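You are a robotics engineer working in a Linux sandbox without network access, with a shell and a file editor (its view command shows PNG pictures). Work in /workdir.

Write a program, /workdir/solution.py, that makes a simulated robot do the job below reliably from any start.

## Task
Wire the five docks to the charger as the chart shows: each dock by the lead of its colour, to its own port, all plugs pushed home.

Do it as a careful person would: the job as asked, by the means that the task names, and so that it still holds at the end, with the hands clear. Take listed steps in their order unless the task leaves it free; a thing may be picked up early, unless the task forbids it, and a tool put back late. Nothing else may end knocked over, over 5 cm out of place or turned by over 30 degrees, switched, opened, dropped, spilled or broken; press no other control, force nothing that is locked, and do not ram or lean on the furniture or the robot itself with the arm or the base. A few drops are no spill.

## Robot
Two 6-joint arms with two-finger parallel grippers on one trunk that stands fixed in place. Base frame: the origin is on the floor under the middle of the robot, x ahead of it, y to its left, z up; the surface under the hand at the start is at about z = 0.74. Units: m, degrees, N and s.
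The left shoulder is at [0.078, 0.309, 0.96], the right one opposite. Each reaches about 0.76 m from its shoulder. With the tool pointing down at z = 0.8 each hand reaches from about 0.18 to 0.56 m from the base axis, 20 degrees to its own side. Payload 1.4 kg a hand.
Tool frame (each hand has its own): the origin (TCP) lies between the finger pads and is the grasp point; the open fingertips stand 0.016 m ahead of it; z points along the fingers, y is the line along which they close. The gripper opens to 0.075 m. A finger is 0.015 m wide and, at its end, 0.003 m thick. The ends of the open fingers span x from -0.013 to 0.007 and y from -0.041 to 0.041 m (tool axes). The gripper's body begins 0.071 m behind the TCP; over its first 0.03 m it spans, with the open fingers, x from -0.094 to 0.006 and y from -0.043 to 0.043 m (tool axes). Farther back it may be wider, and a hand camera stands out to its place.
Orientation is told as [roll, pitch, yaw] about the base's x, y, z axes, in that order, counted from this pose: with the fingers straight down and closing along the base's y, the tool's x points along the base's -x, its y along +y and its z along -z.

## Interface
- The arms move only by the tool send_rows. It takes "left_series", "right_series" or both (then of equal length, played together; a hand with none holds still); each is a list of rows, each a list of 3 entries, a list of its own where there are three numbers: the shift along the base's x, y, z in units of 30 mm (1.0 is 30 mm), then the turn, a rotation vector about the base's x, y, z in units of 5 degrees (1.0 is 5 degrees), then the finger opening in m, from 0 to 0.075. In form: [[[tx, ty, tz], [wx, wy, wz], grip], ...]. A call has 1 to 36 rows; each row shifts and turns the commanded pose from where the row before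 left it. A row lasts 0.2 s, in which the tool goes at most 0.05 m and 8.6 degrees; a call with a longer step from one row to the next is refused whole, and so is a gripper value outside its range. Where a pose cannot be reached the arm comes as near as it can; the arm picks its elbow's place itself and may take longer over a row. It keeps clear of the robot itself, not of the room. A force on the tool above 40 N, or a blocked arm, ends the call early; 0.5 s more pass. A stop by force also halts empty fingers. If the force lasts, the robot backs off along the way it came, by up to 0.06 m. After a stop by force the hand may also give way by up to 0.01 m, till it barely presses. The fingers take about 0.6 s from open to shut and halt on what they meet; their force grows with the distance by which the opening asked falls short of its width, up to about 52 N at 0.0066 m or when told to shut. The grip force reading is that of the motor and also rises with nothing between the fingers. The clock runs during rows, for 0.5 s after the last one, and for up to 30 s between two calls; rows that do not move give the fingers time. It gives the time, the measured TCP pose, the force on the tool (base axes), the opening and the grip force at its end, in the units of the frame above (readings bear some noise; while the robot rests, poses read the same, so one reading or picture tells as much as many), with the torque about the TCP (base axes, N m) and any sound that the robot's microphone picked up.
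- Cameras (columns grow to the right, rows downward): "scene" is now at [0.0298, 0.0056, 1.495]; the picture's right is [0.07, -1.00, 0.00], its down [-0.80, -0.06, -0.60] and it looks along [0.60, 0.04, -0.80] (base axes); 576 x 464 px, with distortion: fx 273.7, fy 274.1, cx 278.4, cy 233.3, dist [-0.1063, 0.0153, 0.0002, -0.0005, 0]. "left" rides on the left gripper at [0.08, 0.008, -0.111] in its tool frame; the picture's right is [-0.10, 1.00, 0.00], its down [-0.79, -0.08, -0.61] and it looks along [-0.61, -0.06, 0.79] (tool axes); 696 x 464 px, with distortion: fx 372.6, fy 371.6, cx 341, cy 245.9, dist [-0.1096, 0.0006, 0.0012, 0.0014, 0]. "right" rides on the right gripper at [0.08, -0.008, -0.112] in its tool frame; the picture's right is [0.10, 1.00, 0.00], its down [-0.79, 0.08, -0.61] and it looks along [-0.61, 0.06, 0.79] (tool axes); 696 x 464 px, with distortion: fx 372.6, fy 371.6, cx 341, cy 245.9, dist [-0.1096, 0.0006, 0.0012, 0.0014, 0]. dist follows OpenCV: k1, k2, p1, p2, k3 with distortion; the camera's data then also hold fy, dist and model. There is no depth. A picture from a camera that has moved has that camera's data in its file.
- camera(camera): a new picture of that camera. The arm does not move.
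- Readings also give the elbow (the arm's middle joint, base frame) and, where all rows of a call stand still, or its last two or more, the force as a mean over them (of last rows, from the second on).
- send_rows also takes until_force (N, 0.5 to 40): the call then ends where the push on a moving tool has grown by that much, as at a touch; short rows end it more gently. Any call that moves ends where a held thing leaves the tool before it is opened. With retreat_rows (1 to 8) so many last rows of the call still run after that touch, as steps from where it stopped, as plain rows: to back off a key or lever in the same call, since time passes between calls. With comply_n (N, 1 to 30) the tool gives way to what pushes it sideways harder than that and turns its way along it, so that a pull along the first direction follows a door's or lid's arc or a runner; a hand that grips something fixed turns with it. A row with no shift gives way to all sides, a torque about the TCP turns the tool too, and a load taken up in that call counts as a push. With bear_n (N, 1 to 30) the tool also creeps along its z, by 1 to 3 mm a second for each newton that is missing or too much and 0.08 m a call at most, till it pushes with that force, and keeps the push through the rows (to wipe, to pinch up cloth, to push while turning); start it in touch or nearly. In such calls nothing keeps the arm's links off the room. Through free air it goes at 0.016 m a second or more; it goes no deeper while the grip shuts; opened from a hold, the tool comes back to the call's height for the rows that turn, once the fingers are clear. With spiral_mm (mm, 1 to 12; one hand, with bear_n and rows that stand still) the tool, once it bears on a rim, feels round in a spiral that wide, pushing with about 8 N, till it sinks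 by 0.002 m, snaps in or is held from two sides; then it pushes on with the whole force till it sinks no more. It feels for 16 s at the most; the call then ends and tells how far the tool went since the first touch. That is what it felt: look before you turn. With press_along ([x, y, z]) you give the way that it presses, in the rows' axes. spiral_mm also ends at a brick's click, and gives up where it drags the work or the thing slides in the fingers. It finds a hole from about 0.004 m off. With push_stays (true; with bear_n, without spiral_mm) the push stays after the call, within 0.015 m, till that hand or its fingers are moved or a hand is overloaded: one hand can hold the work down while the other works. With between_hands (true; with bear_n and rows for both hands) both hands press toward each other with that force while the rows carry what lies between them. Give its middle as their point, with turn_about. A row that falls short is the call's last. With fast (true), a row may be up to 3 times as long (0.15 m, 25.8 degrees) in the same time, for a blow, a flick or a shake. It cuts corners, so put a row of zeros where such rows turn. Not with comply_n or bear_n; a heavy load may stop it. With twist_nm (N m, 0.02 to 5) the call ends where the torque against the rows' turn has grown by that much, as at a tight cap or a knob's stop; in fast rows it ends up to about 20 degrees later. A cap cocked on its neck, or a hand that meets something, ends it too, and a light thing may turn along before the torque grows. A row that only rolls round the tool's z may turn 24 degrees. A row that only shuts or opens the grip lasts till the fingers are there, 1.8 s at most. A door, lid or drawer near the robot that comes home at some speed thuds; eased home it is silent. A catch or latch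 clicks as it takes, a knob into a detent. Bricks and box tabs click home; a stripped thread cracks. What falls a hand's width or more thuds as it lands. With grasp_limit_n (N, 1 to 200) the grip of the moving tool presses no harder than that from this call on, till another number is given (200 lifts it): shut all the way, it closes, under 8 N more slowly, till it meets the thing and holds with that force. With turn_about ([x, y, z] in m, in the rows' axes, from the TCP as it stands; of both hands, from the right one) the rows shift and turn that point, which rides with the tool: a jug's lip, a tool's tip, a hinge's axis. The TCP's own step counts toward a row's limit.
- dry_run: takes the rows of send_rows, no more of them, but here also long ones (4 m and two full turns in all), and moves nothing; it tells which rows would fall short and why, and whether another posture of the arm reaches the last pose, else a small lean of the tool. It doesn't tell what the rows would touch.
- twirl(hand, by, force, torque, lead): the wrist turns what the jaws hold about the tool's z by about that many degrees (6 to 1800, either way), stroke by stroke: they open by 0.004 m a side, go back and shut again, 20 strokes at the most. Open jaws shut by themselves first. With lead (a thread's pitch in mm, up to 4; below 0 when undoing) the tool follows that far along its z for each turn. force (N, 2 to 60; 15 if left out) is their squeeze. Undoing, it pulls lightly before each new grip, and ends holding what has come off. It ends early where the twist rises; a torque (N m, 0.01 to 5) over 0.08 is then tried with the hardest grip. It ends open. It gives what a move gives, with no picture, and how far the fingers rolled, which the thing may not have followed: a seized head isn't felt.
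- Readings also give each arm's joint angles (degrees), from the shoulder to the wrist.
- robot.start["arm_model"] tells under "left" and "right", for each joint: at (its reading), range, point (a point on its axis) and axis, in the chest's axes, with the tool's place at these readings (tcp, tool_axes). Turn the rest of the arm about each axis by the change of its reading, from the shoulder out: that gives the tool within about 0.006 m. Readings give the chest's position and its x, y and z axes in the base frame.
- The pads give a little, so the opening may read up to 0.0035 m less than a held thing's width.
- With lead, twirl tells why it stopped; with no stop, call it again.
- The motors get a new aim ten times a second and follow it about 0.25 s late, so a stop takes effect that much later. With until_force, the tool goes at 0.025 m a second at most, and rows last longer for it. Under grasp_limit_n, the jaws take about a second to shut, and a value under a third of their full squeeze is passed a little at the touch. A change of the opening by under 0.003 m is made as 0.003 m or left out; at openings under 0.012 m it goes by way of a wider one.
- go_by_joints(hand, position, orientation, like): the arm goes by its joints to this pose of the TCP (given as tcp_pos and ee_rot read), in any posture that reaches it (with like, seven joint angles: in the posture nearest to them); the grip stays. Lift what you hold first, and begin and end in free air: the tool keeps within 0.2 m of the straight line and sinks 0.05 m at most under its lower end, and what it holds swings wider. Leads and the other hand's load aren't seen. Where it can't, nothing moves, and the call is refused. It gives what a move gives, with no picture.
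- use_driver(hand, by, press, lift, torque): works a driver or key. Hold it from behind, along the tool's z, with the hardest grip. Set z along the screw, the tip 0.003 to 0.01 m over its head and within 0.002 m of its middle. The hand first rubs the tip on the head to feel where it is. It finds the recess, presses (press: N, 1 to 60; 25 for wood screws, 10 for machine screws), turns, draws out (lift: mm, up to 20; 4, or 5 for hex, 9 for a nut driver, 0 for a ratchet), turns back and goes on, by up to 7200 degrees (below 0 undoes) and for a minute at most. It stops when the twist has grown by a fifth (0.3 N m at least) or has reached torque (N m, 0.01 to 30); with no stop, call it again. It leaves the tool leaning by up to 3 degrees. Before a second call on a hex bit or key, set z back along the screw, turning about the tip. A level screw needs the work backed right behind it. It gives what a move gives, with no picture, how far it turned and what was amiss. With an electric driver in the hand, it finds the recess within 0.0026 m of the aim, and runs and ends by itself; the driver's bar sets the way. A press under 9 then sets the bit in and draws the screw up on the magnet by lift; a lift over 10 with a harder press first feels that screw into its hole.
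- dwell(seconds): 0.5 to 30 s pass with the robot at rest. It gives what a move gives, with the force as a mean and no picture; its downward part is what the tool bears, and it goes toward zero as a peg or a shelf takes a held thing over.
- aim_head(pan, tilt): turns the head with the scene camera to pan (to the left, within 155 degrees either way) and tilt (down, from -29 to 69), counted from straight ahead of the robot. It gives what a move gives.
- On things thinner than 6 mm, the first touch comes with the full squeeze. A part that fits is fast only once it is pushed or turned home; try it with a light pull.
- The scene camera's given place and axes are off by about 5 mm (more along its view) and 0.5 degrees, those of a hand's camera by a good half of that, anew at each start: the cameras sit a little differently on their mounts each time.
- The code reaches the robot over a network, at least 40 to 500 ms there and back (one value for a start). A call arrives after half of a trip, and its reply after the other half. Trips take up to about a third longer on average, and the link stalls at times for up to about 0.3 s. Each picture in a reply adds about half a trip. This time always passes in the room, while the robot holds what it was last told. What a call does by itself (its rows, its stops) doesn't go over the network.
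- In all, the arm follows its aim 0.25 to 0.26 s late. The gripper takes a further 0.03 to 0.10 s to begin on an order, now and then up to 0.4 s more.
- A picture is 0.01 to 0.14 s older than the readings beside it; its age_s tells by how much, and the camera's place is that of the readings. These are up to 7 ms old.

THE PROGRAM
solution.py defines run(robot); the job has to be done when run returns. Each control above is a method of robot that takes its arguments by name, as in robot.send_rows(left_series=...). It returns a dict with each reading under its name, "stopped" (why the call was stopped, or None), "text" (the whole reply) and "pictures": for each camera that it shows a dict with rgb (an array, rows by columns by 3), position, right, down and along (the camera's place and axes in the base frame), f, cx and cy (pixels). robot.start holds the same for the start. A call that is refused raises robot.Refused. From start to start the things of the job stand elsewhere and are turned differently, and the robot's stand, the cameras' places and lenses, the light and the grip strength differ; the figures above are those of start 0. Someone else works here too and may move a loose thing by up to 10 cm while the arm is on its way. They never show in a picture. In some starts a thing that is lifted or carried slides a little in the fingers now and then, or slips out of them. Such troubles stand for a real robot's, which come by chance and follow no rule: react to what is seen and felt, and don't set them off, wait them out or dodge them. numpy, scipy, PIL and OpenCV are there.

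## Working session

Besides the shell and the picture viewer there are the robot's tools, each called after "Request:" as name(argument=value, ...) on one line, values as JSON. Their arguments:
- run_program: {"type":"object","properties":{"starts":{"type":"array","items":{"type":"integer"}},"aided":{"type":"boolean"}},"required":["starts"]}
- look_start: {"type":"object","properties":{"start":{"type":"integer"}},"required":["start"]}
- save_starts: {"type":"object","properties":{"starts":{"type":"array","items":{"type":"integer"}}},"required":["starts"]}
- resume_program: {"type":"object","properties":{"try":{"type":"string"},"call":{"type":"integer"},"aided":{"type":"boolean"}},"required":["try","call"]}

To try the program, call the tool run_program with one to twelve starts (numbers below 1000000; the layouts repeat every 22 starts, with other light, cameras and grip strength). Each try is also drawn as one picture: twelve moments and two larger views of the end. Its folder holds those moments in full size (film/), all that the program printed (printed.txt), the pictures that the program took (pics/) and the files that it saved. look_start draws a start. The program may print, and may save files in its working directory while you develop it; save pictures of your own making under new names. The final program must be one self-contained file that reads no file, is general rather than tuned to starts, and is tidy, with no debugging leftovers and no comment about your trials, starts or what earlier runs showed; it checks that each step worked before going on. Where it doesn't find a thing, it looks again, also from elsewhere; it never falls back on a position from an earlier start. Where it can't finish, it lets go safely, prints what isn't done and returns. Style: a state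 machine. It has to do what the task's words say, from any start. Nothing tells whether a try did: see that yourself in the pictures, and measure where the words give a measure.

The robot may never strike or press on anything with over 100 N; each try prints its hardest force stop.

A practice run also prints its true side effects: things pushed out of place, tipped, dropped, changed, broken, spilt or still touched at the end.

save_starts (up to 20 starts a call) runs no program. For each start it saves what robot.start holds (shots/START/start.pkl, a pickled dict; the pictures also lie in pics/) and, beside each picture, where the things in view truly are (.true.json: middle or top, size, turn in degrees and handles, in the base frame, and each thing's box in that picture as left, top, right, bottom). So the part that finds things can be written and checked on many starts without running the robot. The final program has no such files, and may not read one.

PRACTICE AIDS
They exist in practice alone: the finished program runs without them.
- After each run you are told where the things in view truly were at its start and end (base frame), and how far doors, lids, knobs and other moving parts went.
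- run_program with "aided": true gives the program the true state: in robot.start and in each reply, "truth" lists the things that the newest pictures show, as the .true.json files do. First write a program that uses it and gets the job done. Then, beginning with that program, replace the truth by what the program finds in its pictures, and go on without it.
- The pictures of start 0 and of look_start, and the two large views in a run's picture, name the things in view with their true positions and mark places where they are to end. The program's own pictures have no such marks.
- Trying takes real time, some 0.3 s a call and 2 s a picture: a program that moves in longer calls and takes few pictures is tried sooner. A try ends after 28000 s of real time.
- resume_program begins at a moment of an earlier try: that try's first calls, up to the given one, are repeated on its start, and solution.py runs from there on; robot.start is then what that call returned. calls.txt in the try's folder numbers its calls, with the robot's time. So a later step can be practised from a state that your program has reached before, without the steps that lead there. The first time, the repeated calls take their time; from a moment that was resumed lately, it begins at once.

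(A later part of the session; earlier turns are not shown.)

```bash
cd /workdir && wc -l src/* && cat build.sh && cat src/p7_job.py
```

```text
   156 src/p1_core.py
   251 src/p2_arm.py
   191 src/p3_head.py
   201 src/p4_hand.py
   338 src/p5_plug.py
   207 src/p6_plan.py
   758 src/p7_job.py
  2102 total
#!/bin/bash
cd /workdir
if [ "$1" = final ]; then cat src/p*.py > solution.py; else cat src/p*.py dev/dbg.py dev/hooks.py $1 > solution.py; fi
python3 -m py_compile solution.py


# ----------------------------------------------------------------------------
# The job as a state machine: each state does one step, checks it and names the next.
#
# Cords that hook each other pull plugs out, so the work goes in this order: the dock
# plugs of the leads that lie the right way round; then the leads that lie the wrong
# way round are drawn out lengthwise to their docks' side; then the charger plugs of
# the former; last the latter, one whole lead at a time.
# ----------------------------------------------------------------------------

HEAD_POSES = [(0, 54), (18, 50), (-18, 50), (8, 44), (-8, 58)]
SURVEY_POSES = [(0, 28, 0, 0.24), (24, 36, -13, 0.21), (-24, 36, 13, 0.21), (0, 42, 0, 0.19)]
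LOOK_POSES = [(0, 0, 0, 0.2), (0, 12, 0, 0.2), (0, -12, 0, 0.2), (30, 0, 0, 0.2), (-30, 0, 0, 0.2),
              (0, 24, 0, 0.21), (0, 12, 0, 0.26), (0, 28, 0, 0.28), (0, 0, 0, 0.33), (0, 12, 0, 0.4)]
CHART_POSES = [(-28, 45, 0, 0.5), (-15, 50, 0, 0.5), (-38, 50, 0, 0.5), (0, 50, 0, 0.52), (15, 50, 0, 0.5)]
STROKES = [(18, 3), (25, 0), (29, 0), (33, 0), (22, 4), (36, 0)]    # newtons of push, degrees of rocking
AIM_HEIGHTS = [0.0008, 0.0023, -0.0007, 0.0008]
NOSE_UP = {"flat": DEG, "small": -DEG}          # a flat plug jams when its nose droops
TOW = 0.475                                     # how far past its port a crossed lead's plug is drawn
SKIM = 0.015                                    # a cord that is pushed back from higher up kinks and twists
PROUD = 0.002                                   # a plug that stands out farther is not home
MOST_TRIES, MOST_RESEATS, MOST_SETBACKS = 30, 6, 70


class End:
    """One end of a lead and the socket it belongs in."""

    def __init__(self, lead, kind, socket, name):
        self.lead, self.kind, self.socket, self.name = lead, kind, socket, name
        self.other = self.plug = None
        self.seated = self.snapped = self.doubted = self.waiting = False
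        self.crossed = self.told_apart = self.seen = self.tug_failed = self.on_side = False
        self.tries = self.fumbles = self.reseats = self.tows = self.tips = 0
        self.roll = 0.0
        self.stages, self.tugs = [], []

    @property
    def home(self):
        width, thick = (THICK, WIDTH[self.kind]) if self.on_side else (WIDTH[self.kind], THICK)
        return Plug(self.socket.point - EX * BODY / 2, 0, width, thick=thick)

    @property
    def place(self):
        return self.home.centre if self.seated or self.plug is None else self.plug.centre

    @property
    def span(self):
        """From this end's socket to the other's."""
        return self.other.socket.point - self.socket.point

    @property
    def lean(self):
        """The hand's roll for taking the plug by its sides."""
        return np.clip(self.roll, -MOST_LEAN, MOST_LEAN)

    @property
    def needs_tipping(self):
        return abs(self.roll - self.lean) > 20 * DEG

    @property
    def needs_tow(self):
        return (self.crossed and not self.socket.in_dock and not self.other.seated and self.tows < 4
                and (self.place - self.socket.point)[1] * np.sign(self.span[1]) < TOW - 0.08)

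    def swap(self, plug):
        """What was taken for this end is the lead's other one."""
        self.plug, self.other.plug = self.other.plug, plug
        self.told_apart = self.other.told_apart = True

    def rank(self):
        if self.needs_tow:
            step = 1, length(self.span)
        elif self.crossed:
            step = 3, -length(self.span), not self.socket.in_dock
        elif self.socket.in_dock:
            step = 0, -length(self.span)
        else:
            step = 2 if self.other.seated else 4, -self.place[1] * np.sign(self.span[1])
        return self.tries > MOST_TRIES / 2, step[0] > 2, self.waiting and step[0] < 3, *step


class Wiring:
    def __init__(self, robot):
        self.robot = robot
        self.arms = [Arm(robot, side) for side in SIDES]
        self.fixtures, self.ends = [], []
        self.end = self.grip = self.hold = self.taken = self.head_pose = None
        self.looks = self.setbacks = self.tip_sense = 0
        self.inspected = self.towing = False
        self.troubles = Setback, robot.Refused, ValueError, IndexError, cv2.error

    def run(self):
        state = self.find_layout
        while state:
            try:
                state = state()
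            except self.troubles as trouble:
                print(f"{state.__name__}: {trouble}")
                self.setbacks += 1
                state = self.recover if self.setbacks < MOST_SETBACKS else self.finish

    # -- helpers

    def fixed(self):
        return self.fixtures + [box(end.socket.point, [-0.04, -0.009, -0.006], [0, 0.009, 0.006])
                                for end in self.ends if end.seated]

    def obstacles(self, arm):
        return self.fixed() + [box(other.pose[0], [-0.14, -0.09, -0.02], [0.11, 0.09, 0.3])
                               for other in self.arms if other is not arm]

    def go(self, arm, pose, cruise=CRUISE):
        anchor = self.end.other.place if self.taken and self.end.other.seated else None
        arm.travel(*route(arm, pose, self.obstacles(arm), anchor, cruise))
        arm.settle()

    def park(self, but=None):
        for arm in self.arms:
            place = np.array([0.22, 0.5 * np.sign(arm.linkage.base[1]), 1.0])
            if arm is not but and length(arm.pose[0] - place) > 0.02:
                self.go(arm, (place, tool_axes(0, 0)))

    def nearest_first(self, point):
        return sorted(self.arms, key=lambda arm: abs(arm.linkage.base[1] - point[1]))

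    def head_view(self, number):
        pan, tilt = pose = HEAD_POSES[number % len(HEAD_POSES)]
        if pose != self.head_pose:
            self.robot.aim_head(pan=pan, tilt=tilt)
            self.head_pose = pose
        return View(self.robot.camera(camera="scene")["pictures"]["scene"])

    def views_of(self, point, arms, poses, most):
        """Hand views of a point, from the first few poses of each arm that have room."""
        for arm in arms:
            origin, camera = arm.camera_in_tool()
            left = most
            for yaw, pitch, roll, distance in poses:
                axes = tool_axes(yaw * DEG, pitch * DEG, roll * DEG)
                tcp = point - axes @ (origin + distance * camera @ [0, -np.sin(17 * DEG), np.cos(17 * DEG)])
                if left and room(arm, tcp, axes, arm.grip, self.fixed()) > 0.026:
                    left -= 1
                    self.park(but=arm)
                    self.go(arm, (tcp, axes))
                    yield arm.look()

    def socket_shift(self, view, socket):
        """How far a socket shows from where the arm's model has it."""
        near = [other for other in self.survey.sockets
                if other.in_dock == socket.in_dock and length(other.point - socket.point) < 0.04]
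        shift, score = face_shift(view, near, self.eyes[view.arm].masks(view).max(-1).astype(np.float32))
        if score < 0.3:
            raise Setback("the socket does not show")
        return shift

    # -- states: finding things

    def find_layout(self):
        self.park()
        self.looks += 1
        head = self.head_view(self.looks - 1)
        charger, docks, white = find_fixtures(head)
        self.chart = find_chart(head, white)
        self.survey = Survey(self.arms, head, charger, docks)
        self.fixtures = fixture_boxes(self.survey.feet)
        self.eyes = {"head": Eye(white, table_tint(head)[0])}
        return self.measure_sockets

    def survey_with(self, arm):
        """Shows a hand's camera the charger and the docks on its side, each from several places."""
        survey, views = self.survey, []
        docks = sorted(survey.docks, key=lambda dock: abs(dock.point[1] - arm.linkage.base[1]))
        docks = [dock for dock in docks if dock is docks[0] or dock.point[1] * arm.linkage.base[1] > 0]
        for target in docks + [survey.ports[COUNT // 2]]:
            group = [target] if target.in_dock else survey.ports
            for yaw, pitch, roll, distance in SURVEY_POSES:
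                poses = [(yaw * share, pitch - lower, roll, distance + more)
                         for more in (0, 0.025, 0.05) for share in (1, 0.6, 0.3) for lower in (0, 8, 16, 24)]
                for view in self.views_of(target.point, [arm], poses, 1):
                    reach = 0.015 if not target.in_dock else 0.025 if len(views) > 1 else 0.042
                    if survey.sight(arm, view, group, reach):
                        views.append(view)
                        survey.fit()
                        survey.sight(arm, view, [dock for dock in survey.docks if dock not in group], 0.008)
                        self.fixtures = fixture_boxes(survey.feet)
        if len(views) < 4:
            raise Setback(f"the {arm.side} hand sees too few sockets")
        survey.find_fingertips(arm, views)
        faces = [view.sample(view.rgb, face_grid(dock.point - EZ * 0.008, 0.02, 0.008, 0))
                 for dock in survey.docks for owner, view, _ in dock.sightings if owner is arm]
        self.eyes[arm] = Eye(np.median(tint(faces), (0, 1, 2)), table_tint(*views)[0])

    def measure_sockets(self):
        survey = self.survey
        for arm in self.arms:
            self.survey_with(arm)
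        self.park()
        survey.fit()
        if min(len(socket.sightings) for socket in survey.sockets) < 2:
            raise Setback("a socket was not found")
        for socket in survey.sockets:
            socket.learn_face()
        self.fixtures = fixture_boxes(survey.feet)
        self.planner = Planner(self.arms, self.fixtures)
        return self.read_chart

    def read_chart(self):
        """Reads the chart from the head and, where something hides part of it, also from the hands."""
        survey, columns = self.survey, [(None, 0)] * 3
        from_hands = self.views_of(self.chart[145, 240], self.arms, CHART_POSES, 3)
        for view in itertools.chain([survey.head], from_hands):
            rows = chart_rows(view, self.chart)
            if rows:
                read = map(best_match, chart_scores(rows, survey.docks, survey.ports))
                columns = [max(both, key=lambda match: match[1]) for both in zip(columns, read)]
            matches, margins = zip(*columns)
            if min(margins) > 0.2:
                break
        if min(margins) < 0.13:
            raise Setback("the chart cannot be read")
        for lead, dock, port in sorted(zip(*matches)):
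            name = list(PALETTE)[lead]
            print(f"chart: the {name} lead joins dock {dock + 1} and port {port + 1}, from the left")
            flat = End(lead, "flat", survey.ports[port], f"the {name} lead's charger plug")
            small = End(lead, "small", survey.docks[dock], f"the {name} lead's dock plug")
            flat.other, small.other = small, flat
            self.ends += [flat, small]
        return self.choose

    def follow_lead(self, flat, small):
        """Tells from the head's view which of a lead's loose plugs now lies where."""
        def cost(plugs):
            moved = sum(0.4 if new is None else 0 if end.plug is None else min(length(new.centre - end.place), 0.35)
                        for end, new in zip(loose, plugs))
            both = len(plugs) == 2 and None not in plugs
            return moved + 0.05 * sum(map(seen.index, plugs)) + (0.1 * (plugs[0].width < plugs[1].width) if both else 0)

        loose = [end for end in (flat, small) if not end.seated]
        seen = self.table.plugs[flat.lead] + [None, None]
        plugs = min(itertools.permutations(seen, len(loose)), key=cost)
        for end, plug in sorted(zip(loose, plugs), key=lambda pair: pair[1] is None):
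            point = None if plug else self.table.free_end(end.lead, end.plug and end.place, end.other.place)
            if point is not None:
                plug = Plug(point, bearing(point - end.other.place), WIDTH[end.kind])
            end.plug = plug or end.plug
        if len(loose) == 2 and flat.plug and small.plug:
            flat.crossed = small.crossed = (small.place - flat.place) @ flat.span < 0

    def choose(self):
        """Looks the table over and picks the plug to deal with next."""
        self.park()
        for arm in self.arms:
            if any("pop" in sound for sound in arm.heard):
                for end in self.ends:
                    end.doubted |= end.seated
            arm.heard.clear()
        if any(end.doubted for end in self.ends):
            return self.inspect
        self.table = Tabletop(self.survey.place_head(self.head_view(0)), self.eyes["head"], self.fixed())
        for flat, small in zip(self.ends[::2], self.ends[1::2]):
            self.follow_lead(flat, small)
        return self.take_next

    def take_next(self):
        ends = [end for end in self.ends if not end.seated and end.tries < MOST_TRIES]
        if ends:
            self.end, self.inspected = min(ends, key=End.rank), False
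            self.towing = self.end.needs_tow
            return self.locate
        if self.inspected:
            return self.finish
        for end in self.ends:
            end.doubted = end.seated
        self.inspected = True
        return self.inspect

    def spot(self, view, near, reach):
        """Notes the loose plugs of the lead at hand that a view shows; tells if the wanted one is there."""
        end, eye = self.end, self.eyes[view.arm]
        plugs = plugs_in_view(view, eye.cover(view, end.lead), near, reach)
        if end.other.seated:
            plugs = [plug for plug in plugs if length(view.project(plug.centre) - view.project(end.other.place)) > 30
                     and gap(plug.centre[None], 0, self.fixtures[:1] + self.fixtures[5::3]) > 0]
        plugs.sort(key=lambda plug: length(plug.centre - end.place))
        nearer = [plug for plug in plugs
                  if end.plug and length(plug.centre - end.place) < length(plug.centre - end.other.place)]
        for plug in plugs:
            if plug.kind == end.kind or end.other.seated or (end.told_apart and plug in nearer):
                end.plug, end.seen = plug, True
                self.around = Surroundings(view, eye.masks(view), end.lead, plug)
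                return True
        if nearer:
            end.swap(nearer[0])
        return False

    def locate(self):
        """Finds the plug exactly, from above."""
        end = self.end
        end.tries += 1
        end.fumbles += 1
        guess, end.seen = end.plug, False
        if guess is not None:
            pushers = self.planner.pushers(end.home)
            arms = [grip.arm for grip in self.planner.open_grips(guess, self.fixed())
< truncated lines 319-469 >
...w=False):
        self.go(arm, (tcp + EZ * (SKIM if low else 0.04), axes), TABLE if low else CRUISE)
        arm.move((tcp + EZ * 0.001, axes), step=0.012, free=False)
        self.taken = None
        arm.set_grip(arm.width + 0.016 * away[2])
        arm.move((tcp + away * HOVER, axes), step=0.02)

    def set_aside(self):
        """Puts the plug down at its stage; one that lay on its side is tipped over there."""
        end, arm, stage = self.end, self.grip.arm, self.stage
        way = self.grip.pose(stage.centre, stage.yaw)
        if self.tip_sense and end.needs_tipping:
            way, end.roll, end.tips = self.grip.tipping(stage, self.tip_sense, self.fixed()), 0.0, end.tips + 1
        self.put_down(arm, *way)
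        end.plug, end.fumbles = stage, 0
        end.tows += self.towing
        end.stages += [stage.centre] * (not self.towing)
        return self.choose if self.towing or end.tries >= MOST_TRIES else self.locate

    def plan_tug(self, view):
        """The piece of cord to pinch, the grip for it and where to draw it."""
        end = self.end

        def badness(found):
            point, free = found[0].centre, found[1]
            return (abs(length(point - end.place) - 0.07) + 15 * max(0.018 - free, 0)
                    + 10 * max(0.12 - length(point - end.other.place), 0)
                    + sum(0.2 * (length(point - tried) < 0.02) for tried in end.tugs))

        for piece, _ in sorted(cord_pieces(view, self.eyes[view.arm].masks(view), end.lead, end.place), key=badness):
            if self.table.at(self.table.inland, piece.centre) < 0.015:
                continue
            if piece.axes[:, 0] @ (end.place - piece.centre) < 0:
                piece.yaw = wrap(piece.yaw + np.pi)
            to_plug = end.place - STAGES
            slack = max(length(piece.centre - end.other.place), 0.25 * end.seen) if end.other.seated else np.inf
            cost = (length(STAGES - piece.centre)
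                    + 5 * (length(end.place - piece.centre) + 0.08 - length(to_plug)).clip(0)
                    + 3 * (0.1 - gap(STAGES[..., None, :], 0, self.fixed())).clip(0)
                    + 20 * (length(STAGES - end.other.place) - slack).clip(0))
            cost = (cost[..., None] + self.table.hazard(STAGES, HEADINGS, end.lead) / 2
                    + 0.1 * abs(wrap(HEADINGS - bearing(to_plug)[..., None])))
            grips = [grip for grip in self.planner.open_grips(piece, self.fixed()) if grip.steep]
            choice = self.planner.cheapest(grips, piece, end.other.place, cost, self.fixed())
            if choice:
                return piece, *choice
        return None

    def tug(self):
        """Draws a plug that cannot be seen or taken into the open, by its cord."""
        end = self.end
        end.tug_failed = True
        if end.plug is None:
            raise Setback(f"neither {end.name} nor its cord shows")
        near = end.place - end.plug.axes[:, 0] * 0.04
        views = self.views_of(near, self.nearest_first(near), LOOK_POSES[6:] + LOOK_POSES[:6], 2)
        piece, grip, stage = next(filter(None, map(self.plan_tug, views)), [None] * 3)
        if piece is None:
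            raise Setback(f"no piece of the cord of {end.name} can be taken")
        end.tugs.append(piece.centre)
        arm = grip.arm
        self.park(but=arm)
        arm.grip = piece.width + SPREAD
        tcp, axes = grip.pose(piece.centre, piece.yaw)
        self.go(arm, (tcp + EZ * HOVER, axes))
        self.descend(arm, tcp, axes)
        if not 0.001 < arm.width < 0.006:
            raise Setback(f"the fingers closed to {arm.width} m on the cord of {end.name}")
        self.taken = arm, tcp, axes
        self.lift(SKIM)
        self.put_down(arm, *grip.pose(stage.centre, stage.yaw), low=True)
        end.fumbles, end.tug_failed = 0, False
        return self.choose

    # -- states: plugging in

    def see_hold(self):
        """Looks how the plug sits in the hand; gives the view."""
        arm = self.grip.arm
        view = arm.look()
        if arm.width < 0.008 or self.hold.refit(view, self.eyes[arm], self.end.lead) > 0.35:
            raise Setback(f"{self.end.name} is not in the hand as it should be")
        return view

    def facing(self, tip):
        """The tool's pose that holds the plug straight with its tip at a point."""
        axes = tool_axes(0, np.clip(self.hold.pitch + NOSE_UP[self.end.kind], *PITCH_RANGE))
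        return tip - self.hold.plug((np.zeros(3), axes)).tip, axes

    def back_off(self, arm, tcp, axes, most):
        """How far, up to some most, the hand has room to draw back from a pose."""
        backs = np.arange(most, 0.005, -0.003)
        clear = room(arm, tcp - np.outer(backs[:-1], EX), axes, 0.02, self.fixtures) > 0
        return backs[np.argmax(np.r_[clear, True])]

    def carry(self):
        end, arm = self.end, self.grip.arm
        tcp, axes = self.facing(end.socket.point)
        goal = tcp - EX * self.back_off(arm, tcp, axes, 0.03) + EZ * 0.008
        if end.crossed and end.other.seated:
            high = (goal + end.other.place) / 2 * [1, 1, 0] - EX * 0.11 + EZ * (TABLE + 0.22)
            if room(arm, high, axes, 0.02, self.obstacles(arm)) > 0.02:
                self.go(arm, (high, axes))
        self.go(arm, (goal, axes))
        if length(arm.pose[0] - goal) > 0.025:
            raise Setback(f"{end.name} is held back by its cord")
        self.see_hold()
        return self.align

    def miss(self):
        """How far the plug's tip is from the socket across its face, as the hand's camera sees it."""
        socket, view = self.end.socket, self.see_hold()
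        tip = view.on_plane(view.project(self.hold.plug(view.tool).tip), 0, socket.point[0])
        return tip - socket.point - self.socket_shift(view, socket) - EZ * AIM_HEIGHTS[self.rounds]

    def align(self):
        """Taps the socket's face with the plug's tip till it lands in the socket's mouth."""
        arm, point = self.grip.arm, self.end.socket.point
        if not self.rounds:
            self.aim = self.facing(point)
        (tcp, axes), before = self.aim, 0
        back = self.back_off(arm, tcp, axes, 0.02)
        # Straight ahead of the shoulder the base joint hardly turns on the way in, and would
        # stick anywhere within its friction: a swerve brings it there always from one side.
        base = arm.joints_for(tcp, axes)[0][0]
        swerve = EY * 0.011 * np.sign(base) * (abs(base) < 20 * DEG)
        for tap in range(14):
            arm.move((tcp - EX * back, axes), (tcp - EX * back + swerve, axes), (tcp - EX * back, axes),
                     step=0.007 if swerve.any() else 0.012, free=False)
            arm.travel(np.linspace(tcp - EX * back * 0.8, tcp + EX * 0.002, 6), np.array([axes] * 6),
                       force=(np.outer([0, 0, 0, 0, 1, 2.5], EX), point), hold=3)
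            miss = self.miss()
            if abs(self.hold.pitch - np.clip(self.hold.pitch, *PITCH_RANGE)) > 3 * DEG and tap:
                raise Setback(f"{self.end.name} sits askew in the hand")
            askew = length(spin_between(self.facing(point)[1], axes))
            if abs(miss).max() < 0.001 + 0.00005 * tap and askew < (2 + 0.2 * tap) * DEG:
                self.aim = tcp, axes
                return self.push
            if not tap and not self.rounds:
                short = np.clip(arm.pose[0][0] - tcp[0], -0.005, 0.005)
                miss -= short * (EX + EZ * 0.7 * (short > 0))
            tcp = tcp - miss * np.where(miss * before < 0, 0.6, 1 if abs(miss).max() > 0.003 else 0.7)
            before = miss
            if askew > 1.5 * DEG:
                tcp, axes = self.facing(self.hold.plug((tcp, axes)).tip)
            if length(tcp - self.facing(point)[0]) > 0.025:
                break
        raise Setback(f"{self.end.name} does not come to its socket")

    def stroke(self, force, rocking=0):
        """Pushes the plug along its socket once; tells if it snapped."""
        arm, point, heard = self.grip.arm, self.end.socket.point, len(self.grip.arm.heard)
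        tcp, axes = self.aim
        held = 6 if rocking else 4
        pushes = np.r_[np.linspace(0.25, 1, 8), np.ones(held), 0.7, 0.4, 0.1, 0] * force
        rocks = turn(1, np.r_[np.zeros(7), np.sin(np.arange(1, held + 1) * np.pi / 3), np.zeros(5)] * rocking * DEG)
        arm.follow(point + rocks @ (tcp - point) + EX * 0.006, rocks @ axes, (np.outer(pushes, EX), point), hold=0)
        return any("snap" in sound for sound in arm.heard[heard:])

    def straighten(self):
        """Swings the aim about the socket's mouth, so that the plug in it comes level."""
        (tcp, axes), point = self.aim, self.end.socket.point
        tilt = self.hold.plug(self.see_hold().tool).tilt
        droop = NOSE_UP[self.end.kind] - tilt
        swing = turn(1, -np.clip(droop, -1.5 * DEG, 2.5 * DEG))
        if abs(droop) < 9 * DEG and PITCH_RANGE[0] < np.arccos(-(swing @ axes)[2, 2]) < PITCH_RANGE[1]:
            self.aim = point + swing @ (tcp - point), swing @ axes

    def push(self):
        """Pushes in strokes of growing force till the plug snaps, then once more to its stop.

        Once its tip is in, the socket bears the plug: it is then never pulled out again.
        """
        arm = self.grip.arm
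        mouth = arm.pose[0][0]
        for force, rocking in STROKES:
            if self.stroke(force, rocking):
                self.end.snapped = True
                self.stroke(22)
                return self.release
            if not self.taken or arm.pose[0][0] > mouth + 0.0023:
                self.taken = None
                self.straighten()
            elif abs(self.miss()).max() > 0.002:
                break
        if not self.taken:
            self.end.doubted = True
            return self.release
        self.rounds += 1
        if self.rounds < len(AIM_HEIGHTS):
            return self.align
        raise Setback(f"{self.end.name} does not go into its socket")

    def release(self):
        arm = self.grip.arm
        tcp, axes = arm.pose
        arm.follow(tcp[None], axes[None], hold=2, free=False)
        self.taken, self.end.seated, self.end.plug = None, True, None
        arm.set_grip(arm.width + 0.012)
        arm.move((tcp + [-0.01, 0, 0.045], axes), step=0.02, free=False)
        arm.settle()
        print(f"{self.end.name} is " + ("in, to be looked at" if self.end.doubted else "home"))
        return self.choose

    # -- states: checks, trouble and the end

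    def standing_out(self, view, end):
        """How far a plug stands out from its place in its socket; without end if it is not there."""
        guess = end.home
        try:
            guess.centre += self.socket_shift(view, end.socket)
        except Setback:
            return np.inf
        plug, error = fit_plug(view, self.eyes[view.arm].cover(view, end.lead), guess,
                               [0.003, 0.001, 0, 3 * DEG, 0.0005, 5 * DEG])
        return guess.centre[0] - plug.centre[0] if error < 0.35 else np.inf

    def inspect(self):
        """Looks at each plug that may or may not be home."""
        for end in sorted(self.ends, key=lambda end: end.socket.point[1]):
            if not end.doubted:
                continue
            outs = []
            for view in self.views_of(end.home.centre, self.nearest_first(end.home.centre), LOOK_POSES[5:], 2):
                outs.append(self.standing_out(view, end))
                for near in self.ends:
                    if near is not end and near.doubted and near.seated and length(near.place - end.place) < 0.1:
                        near.doubted = self.standing_out(view, near) > PROUD / 2
                if outs[0] < PROUD / 2 or len(outs) == 2:
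                    break
            out = np.mean([out for out in outs if np.isfinite(out)] or np.inf)
            allowed = 2 * PROUD if end.snapped and end.reseats else PROUD
            end.doubted, end.seated = False, end.seated and out < allowed
            if not end.seated:
                print(f"{end.name} is not home")
                if out < 0.012 and end.reseats < MOST_RESEATS:
                    self.end, end.plug = end, end.home
                    end.plug.centre[0] -= out
                    return self.reseat
        return self.choose

    def reseat(self):
        """Takes a plug that hangs in its socket, sets it straight and pushes it home, to be looked at again.

        One that stays stuck is drawn out and put in afresh.
        """
        end, point = self.end, self.end.socket.point
        end.reseats += 1
        self.stage, self.inspected, end.doubted = None, False, True
        self.take(Grip(self.planner.pushers(end.home)[0], PUSH_PITCH), end.plug)
        (arm, tcp, axes), self.taken = self.taken, None
        swing = turn(2, -end.plug.yaw)
        tcp, axes = point + swing @ (tcp - point), swing @ axes
        arm.move((tcp, axes), twist=2 * DEG, free=False)
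        if end.reseats % 2 or end.snapped:
            self.aim = tcp + EX * (point[0] - end.plug.tip[0]), axes
            return self.push
        arm.move((tcp - EX * self.back_off(arm, tcp, axes, 0.03), axes), step=0.005, free=False)
        self.taken = arm, *self.grip.pose((end.home.centre - EX * 0.05) * [1, 1, 0] + EZ * LYING, 0)
        self.see_hold()
        return self.align

    def let_go(self):
        """Sets down what a hand holds, opens the fingers and lifts the hands off the table."""
        if self.taken and self.taken[0].width > 0.001:
            arm = self.taken[0]
            try:
                tcp, axes = arm.pose
                if length(tcp - self.end.home.centre) < 0.03:
                    arm.move((tcp - EX * self.back_off(arm, tcp, axes, 0.03), axes), step=0.012, free=False)
                if tcp[2] > TABLE + 0.022:
                    arm.settle()
                    self.put_down(*self.taken)
            except self.troubles as trouble:
                print(f"setting down: {trouble}")
        self.taken = None
        for arm in self.arms:
            if arm.grip < 0.005:
                arm.set_grip(arm.width + 0.014)
            if arm.pose[0][2] < TABLE + HOVER:
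                arm.rise(0.045)
            arm.settle()

    def recover(self):
        if self.end and any(length(arm.pose[0] - self.end.home.centre) < 0.03 for arm in self.arms):
            self.end.doubted = True
        self.let_go()
        if self.ends:
            return self.choose
        return self.find_layout if self.looks < 2 * len(HEAD_POSES) else self.finish

    def finish(self):
        try:
            self.let_go()
            self.park()
        except self.troubles as trouble:
            print(f"finish: {trouble}")
        left = [end.name for end in self.ends if not end.seated] if self.ends else ["all the wiring"]
        print("not done: " + ", ".join(left) if left else "all five docks are wired")


def run(robot):
    Wiring(robot).run()
```

```bash
cd /workdir && sed -n 315,472p src/p7_job.py
```

```text
    def search(self):
        """Looks along the table for a plug that is not where it was thought to be."""
        end = self.end
        if end.fumbles % 2:
            middle = np.mean([socket.point for socket in self.survey.sockets], 0) * [1, 1, 0] - EX * 0.1 + EZ * LYING
            for near in middle + np.outer(np.linspace(-0.5, 0.5, 6), EY):
                for view in self.views_of(near, self.nearest_first(near)[:1], LOOK_POSES[-3:], 1):
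                    if self.spot(view, near, 0.19):
                        return self.locate if end.tries < MOST_TRIES else self.choose
        return self.tug

    # -- states: taking a plug

    def stage_cost(self):
        """For each stage and heading, how badly it suits the plug at hand."""
        end, other = self.end, self.end.other
        moves, from_other = STAGES - end.place, STAGES - other.place
        cost = 20 * (length(from_other) - LEASH + 0.03).clip(0) * other.seated
        if self.towing:
            lane = sum(ahead.crossed and ahead.socket.in_dock and length(ahead.span) > length(end.span) + 1e-6
                       for ahead in self.ends)
            cost += 4 * abs(STAGES[..., 0] - other.socket.point[0] + 0.065 + 0.05 * lane)
            cost += 2 * abs(STAGES[..., 1] - end.socket.point[1] - (TOW + 0.04 * lane) * np.sign(end.span[1]))
        else:
            cost += sum(0.6 * (length(STAGES - used) < 0.05) for used in end.stages)
            cost += length(moves) + 2 * (-moves @ end.plug.axes[:, 0]).clip(0) + (0.33 - length(from_other)).clip(0)
            cost += 0.5 * length(STAGES - end.home.centre)
        swing = 0.5 * (60 * DEG - abs(wrap(HEADINGS - end.plug.yaw))).clip(0) * end.needs_tipping
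        return (cost[..., None] + self.table.hazard(STAGES, HEADINGS, end.lead) + swing
                + 1.5 * (1 - self.planner.readiness(end.home, end.lean)) + 0.25 * (abs(HEADINGS) - 75 * DEG).clip(0))

    def plan(self):
        """Takes the plug straight home if a grip allows, else first to a better place."""
        end, around = self.end, self.around
        if end.kind == "flat" != end.plug.kind and not end.needs_tipping:
            end.roll = np.copysign(90 * DEG, end.roll)
        grips = self.planner.open_grips(end.plug, self.fixed(), end.lean)
        if (around.covered or around.pinned) and not end.waiting and end.rank()[3] < 3:
            end.waiting, end.tries, end.fumbles = True, end.tries - 1, end.fumbles - 1
            return self.take_next
        if end.fumbles % 3 == 0 or (around.covered and not end.tug_failed):
            return self.tug
        end.tug_failed = False
        steep = [grip for grip in grips if grip.steep]
        direct = [grip for grip in grips if grip.can_push and grip.arm in self.planner.pushers(end.home)]
        awkward = end.needs_tipping or end.fumbles > 1 or (around.flanked and len(end.stages) < 3)
        if direct and not self.towing and not (steep and awkward):
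            self.grip, self.stage = direct[0], None
            return self.grasp
        cost, first = self.stage_cost(), np.sign(end.roll) * (1 if end.tips % 2 else -1)
        for sense in (first, -first, 0) if end.needs_tipping else (0,):
            choice = self.planner.cheapest(steep or grips, end.plug, end.other.place, cost, self.fixed(), sense)
            if choice:
                (self.grip, self.stage), self.tip_sense = choice, sense
                return self.grasp
        return self.tug

    def last_look(self, view, grip, guess):
        """Fits a plug from just above it."""
        eye, lead = self.eyes[grip.arm], self.end.lead
        if grip.steep:
            along, up = (0.004, 0) if grip.pitch < 20 * DEG else (0.0003, 0.002)
            plug, error = fit_plug(view, eye.cover(view, lead), guess, [along, 0.005, up, 3 * DEG, 0.001, 0])
        else:
            plug, error = fit_from_behind(view, eye, lead, guess)
        if error > 0.3:
            raise Setback(f"{self.end.name} does not lie where it was seen")
        return plug

    def descend(self, arm, tcp, axes):
        """Lowers the open fingers round what they are to take, and shuts them."""
        arm.move((tcp + EZ * 0.015, axes), (tcp, axes), step=0.008, free=False)
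        off = arm.pose[0] - tcp
        if length(off) > 0.003:
            arm.move((tcp - 0.8 * off, axes), step=0.008, free=False)
        if arm.pose[0][2] > tcp[2] + 0.0045:
            raise Setback(f"something is in the fingers' way at {self.end.name}")
        arm.set_grip(0, 4)

    def feel(self, view, grip, plug):
        """Tells from the fingers' opening how they hold a plug, and notes how it lay."""
        end, arm = self.end, grip.arm
        felt = next((name for name, width in FELT.items() if abs(arm.width - width) < 0.001), None)
        may_be_rolled = not grip.steep or plug.width > WIDTH[end.kind] + 0.001
        off = abs(wrap(2 * (ROLLS - grip.roll * (-1) ** grip.flipped))) / 2
        if felt == end.other.kind == end.plug.kind and not end.other.seated:
            end.swap(plug)
            return felt
        if felt == "on its side" and not end.socket.round:
            rolls = ROLLS[off > 50 * DEG]
        elif may_be_rolled and 0.0012 < arm.width - FELT[end.kind] < 0.0045:
            felt, rolls = "on an edge", ROLLS[abs(off - 42 * DEG) < 20 * DEG]
        else:
            end.roll = 0.0 if grip.steep else end.roll
            return felt
        guess = Plug(end.plug.centre, plug.yaw, WIDTH[end.kind])
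        end.roll = best_roll(view, self.eyes[arm].cover(view, end.lead), guess, rolls)
        return felt

    def take(self, grip, guess):
        end, arm = self.end, grip.arm
        self.park(but=arm)
        arm.grip = WIDTH[end.kind] + SPREAD
        if grip.roll and not grip.steep:
            guess = Plug(guess.centre, guess.yaw, WIDTH[end.kind]).rolled(grip.roll)
            arm.grip -= SPREAD / 4
        tcp, axes = grip.pose(guess.centre, guess.yaw)
        self.go(arm, (tcp + EZ * HOVER, axes))
        arm.move((tcp + EZ * 0.025, axes), step=0.015)
        view = arm.look()
        plug = self.last_look(view, grip, guess)
        tilt = plug.tilt if grip.room(plug.centre, plug.yaw, self.fixed(), arm.grip, plug.tilt) > 0.002 else 0
        if plug.tilt < tilt - 9 * DEG:
            raise Setback(f"{end.name} lies nose down")
        tcp, axes = grip.pose(plug.centre, plug.yaw, tilt)
        if tilt:
            arm.move((tcp + EZ * 0.025, axes), step=0.015)
        if grip.steep and end.fumbles % 3 == 1:
            end.fumbles += 1                    # where a steep grip fails, only the cord can be taken
        self.descend(arm, tcp, axes)
        felt = self.feel(view, grip, plug)
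        rolled, end.on_side = felt in ("on an edge", "on its side"), felt == "on its side"
        if felt != end.kind and not (end.on_side and end.socket.round) and not (rolled and self.stage):
            end.fumbles -= rolled and not (grip.roll or self.around.flanked)
            raise Setback(f"the fingers closed to {arm.width} m on {end.name}")
        end.plug, plug.width, plug.thick = plug, end.home.width, end.home.thick
        self.grip, self.hold, self.taken, self.rounds = grip, Hold(plug, arm.pose), (arm, tcp, axes), 0

    def lift(self, height=0.04):
        """Lifts what was taken; other plugs that lay under its cord may then come free."""
        arm, _, axes = self.taken
        arm.move((arm.pose[0] + EZ * height, axes), step=0.015, free=False)
        for end in self.ends:
            end.waiting = False

    def grasp(self):
        self.take(self.grip, self.end.plug)
        self.end.snapped = False
        self.lift()
        return self.set_aside if self.stage else self.carry

    def put_down(self, arm, tcp, axes, away=EZ, low=False):
        self.go(arm, (tcp + EZ * (SKIM if low else 0.04), axes), TABLE if low else CRUISE)
        arm.move((tcp + EZ * 0.001, axes), step=0.012, free=False)
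        self.taken = None
        arm.set_grip(arm.width + 0.016 * away[2])
        arm.move((tcp + away * HOVER, axes), step=0.02)

    def set_aside(self):
        """Puts the plug down at its stage; one that lay on its side is tipped over there."""
        end, arm, stage = self.end, self.grip.arm, self.stage
        way = self.grip.pose(stage.centre, stage.yaw)
        if self.tip_sense and end.needs_tipping:
            way, end.roll, end.tips = self.grip.tipping(stage, self.tip_sense, self.fixed()), 0.0, end.tips + 1
        self.put_down(arm, *way)
        end.plug, end.fumbles = stage, 0
        end.tows += self.towing
        end.stages += [stage.centre] * (not self.towing)
```

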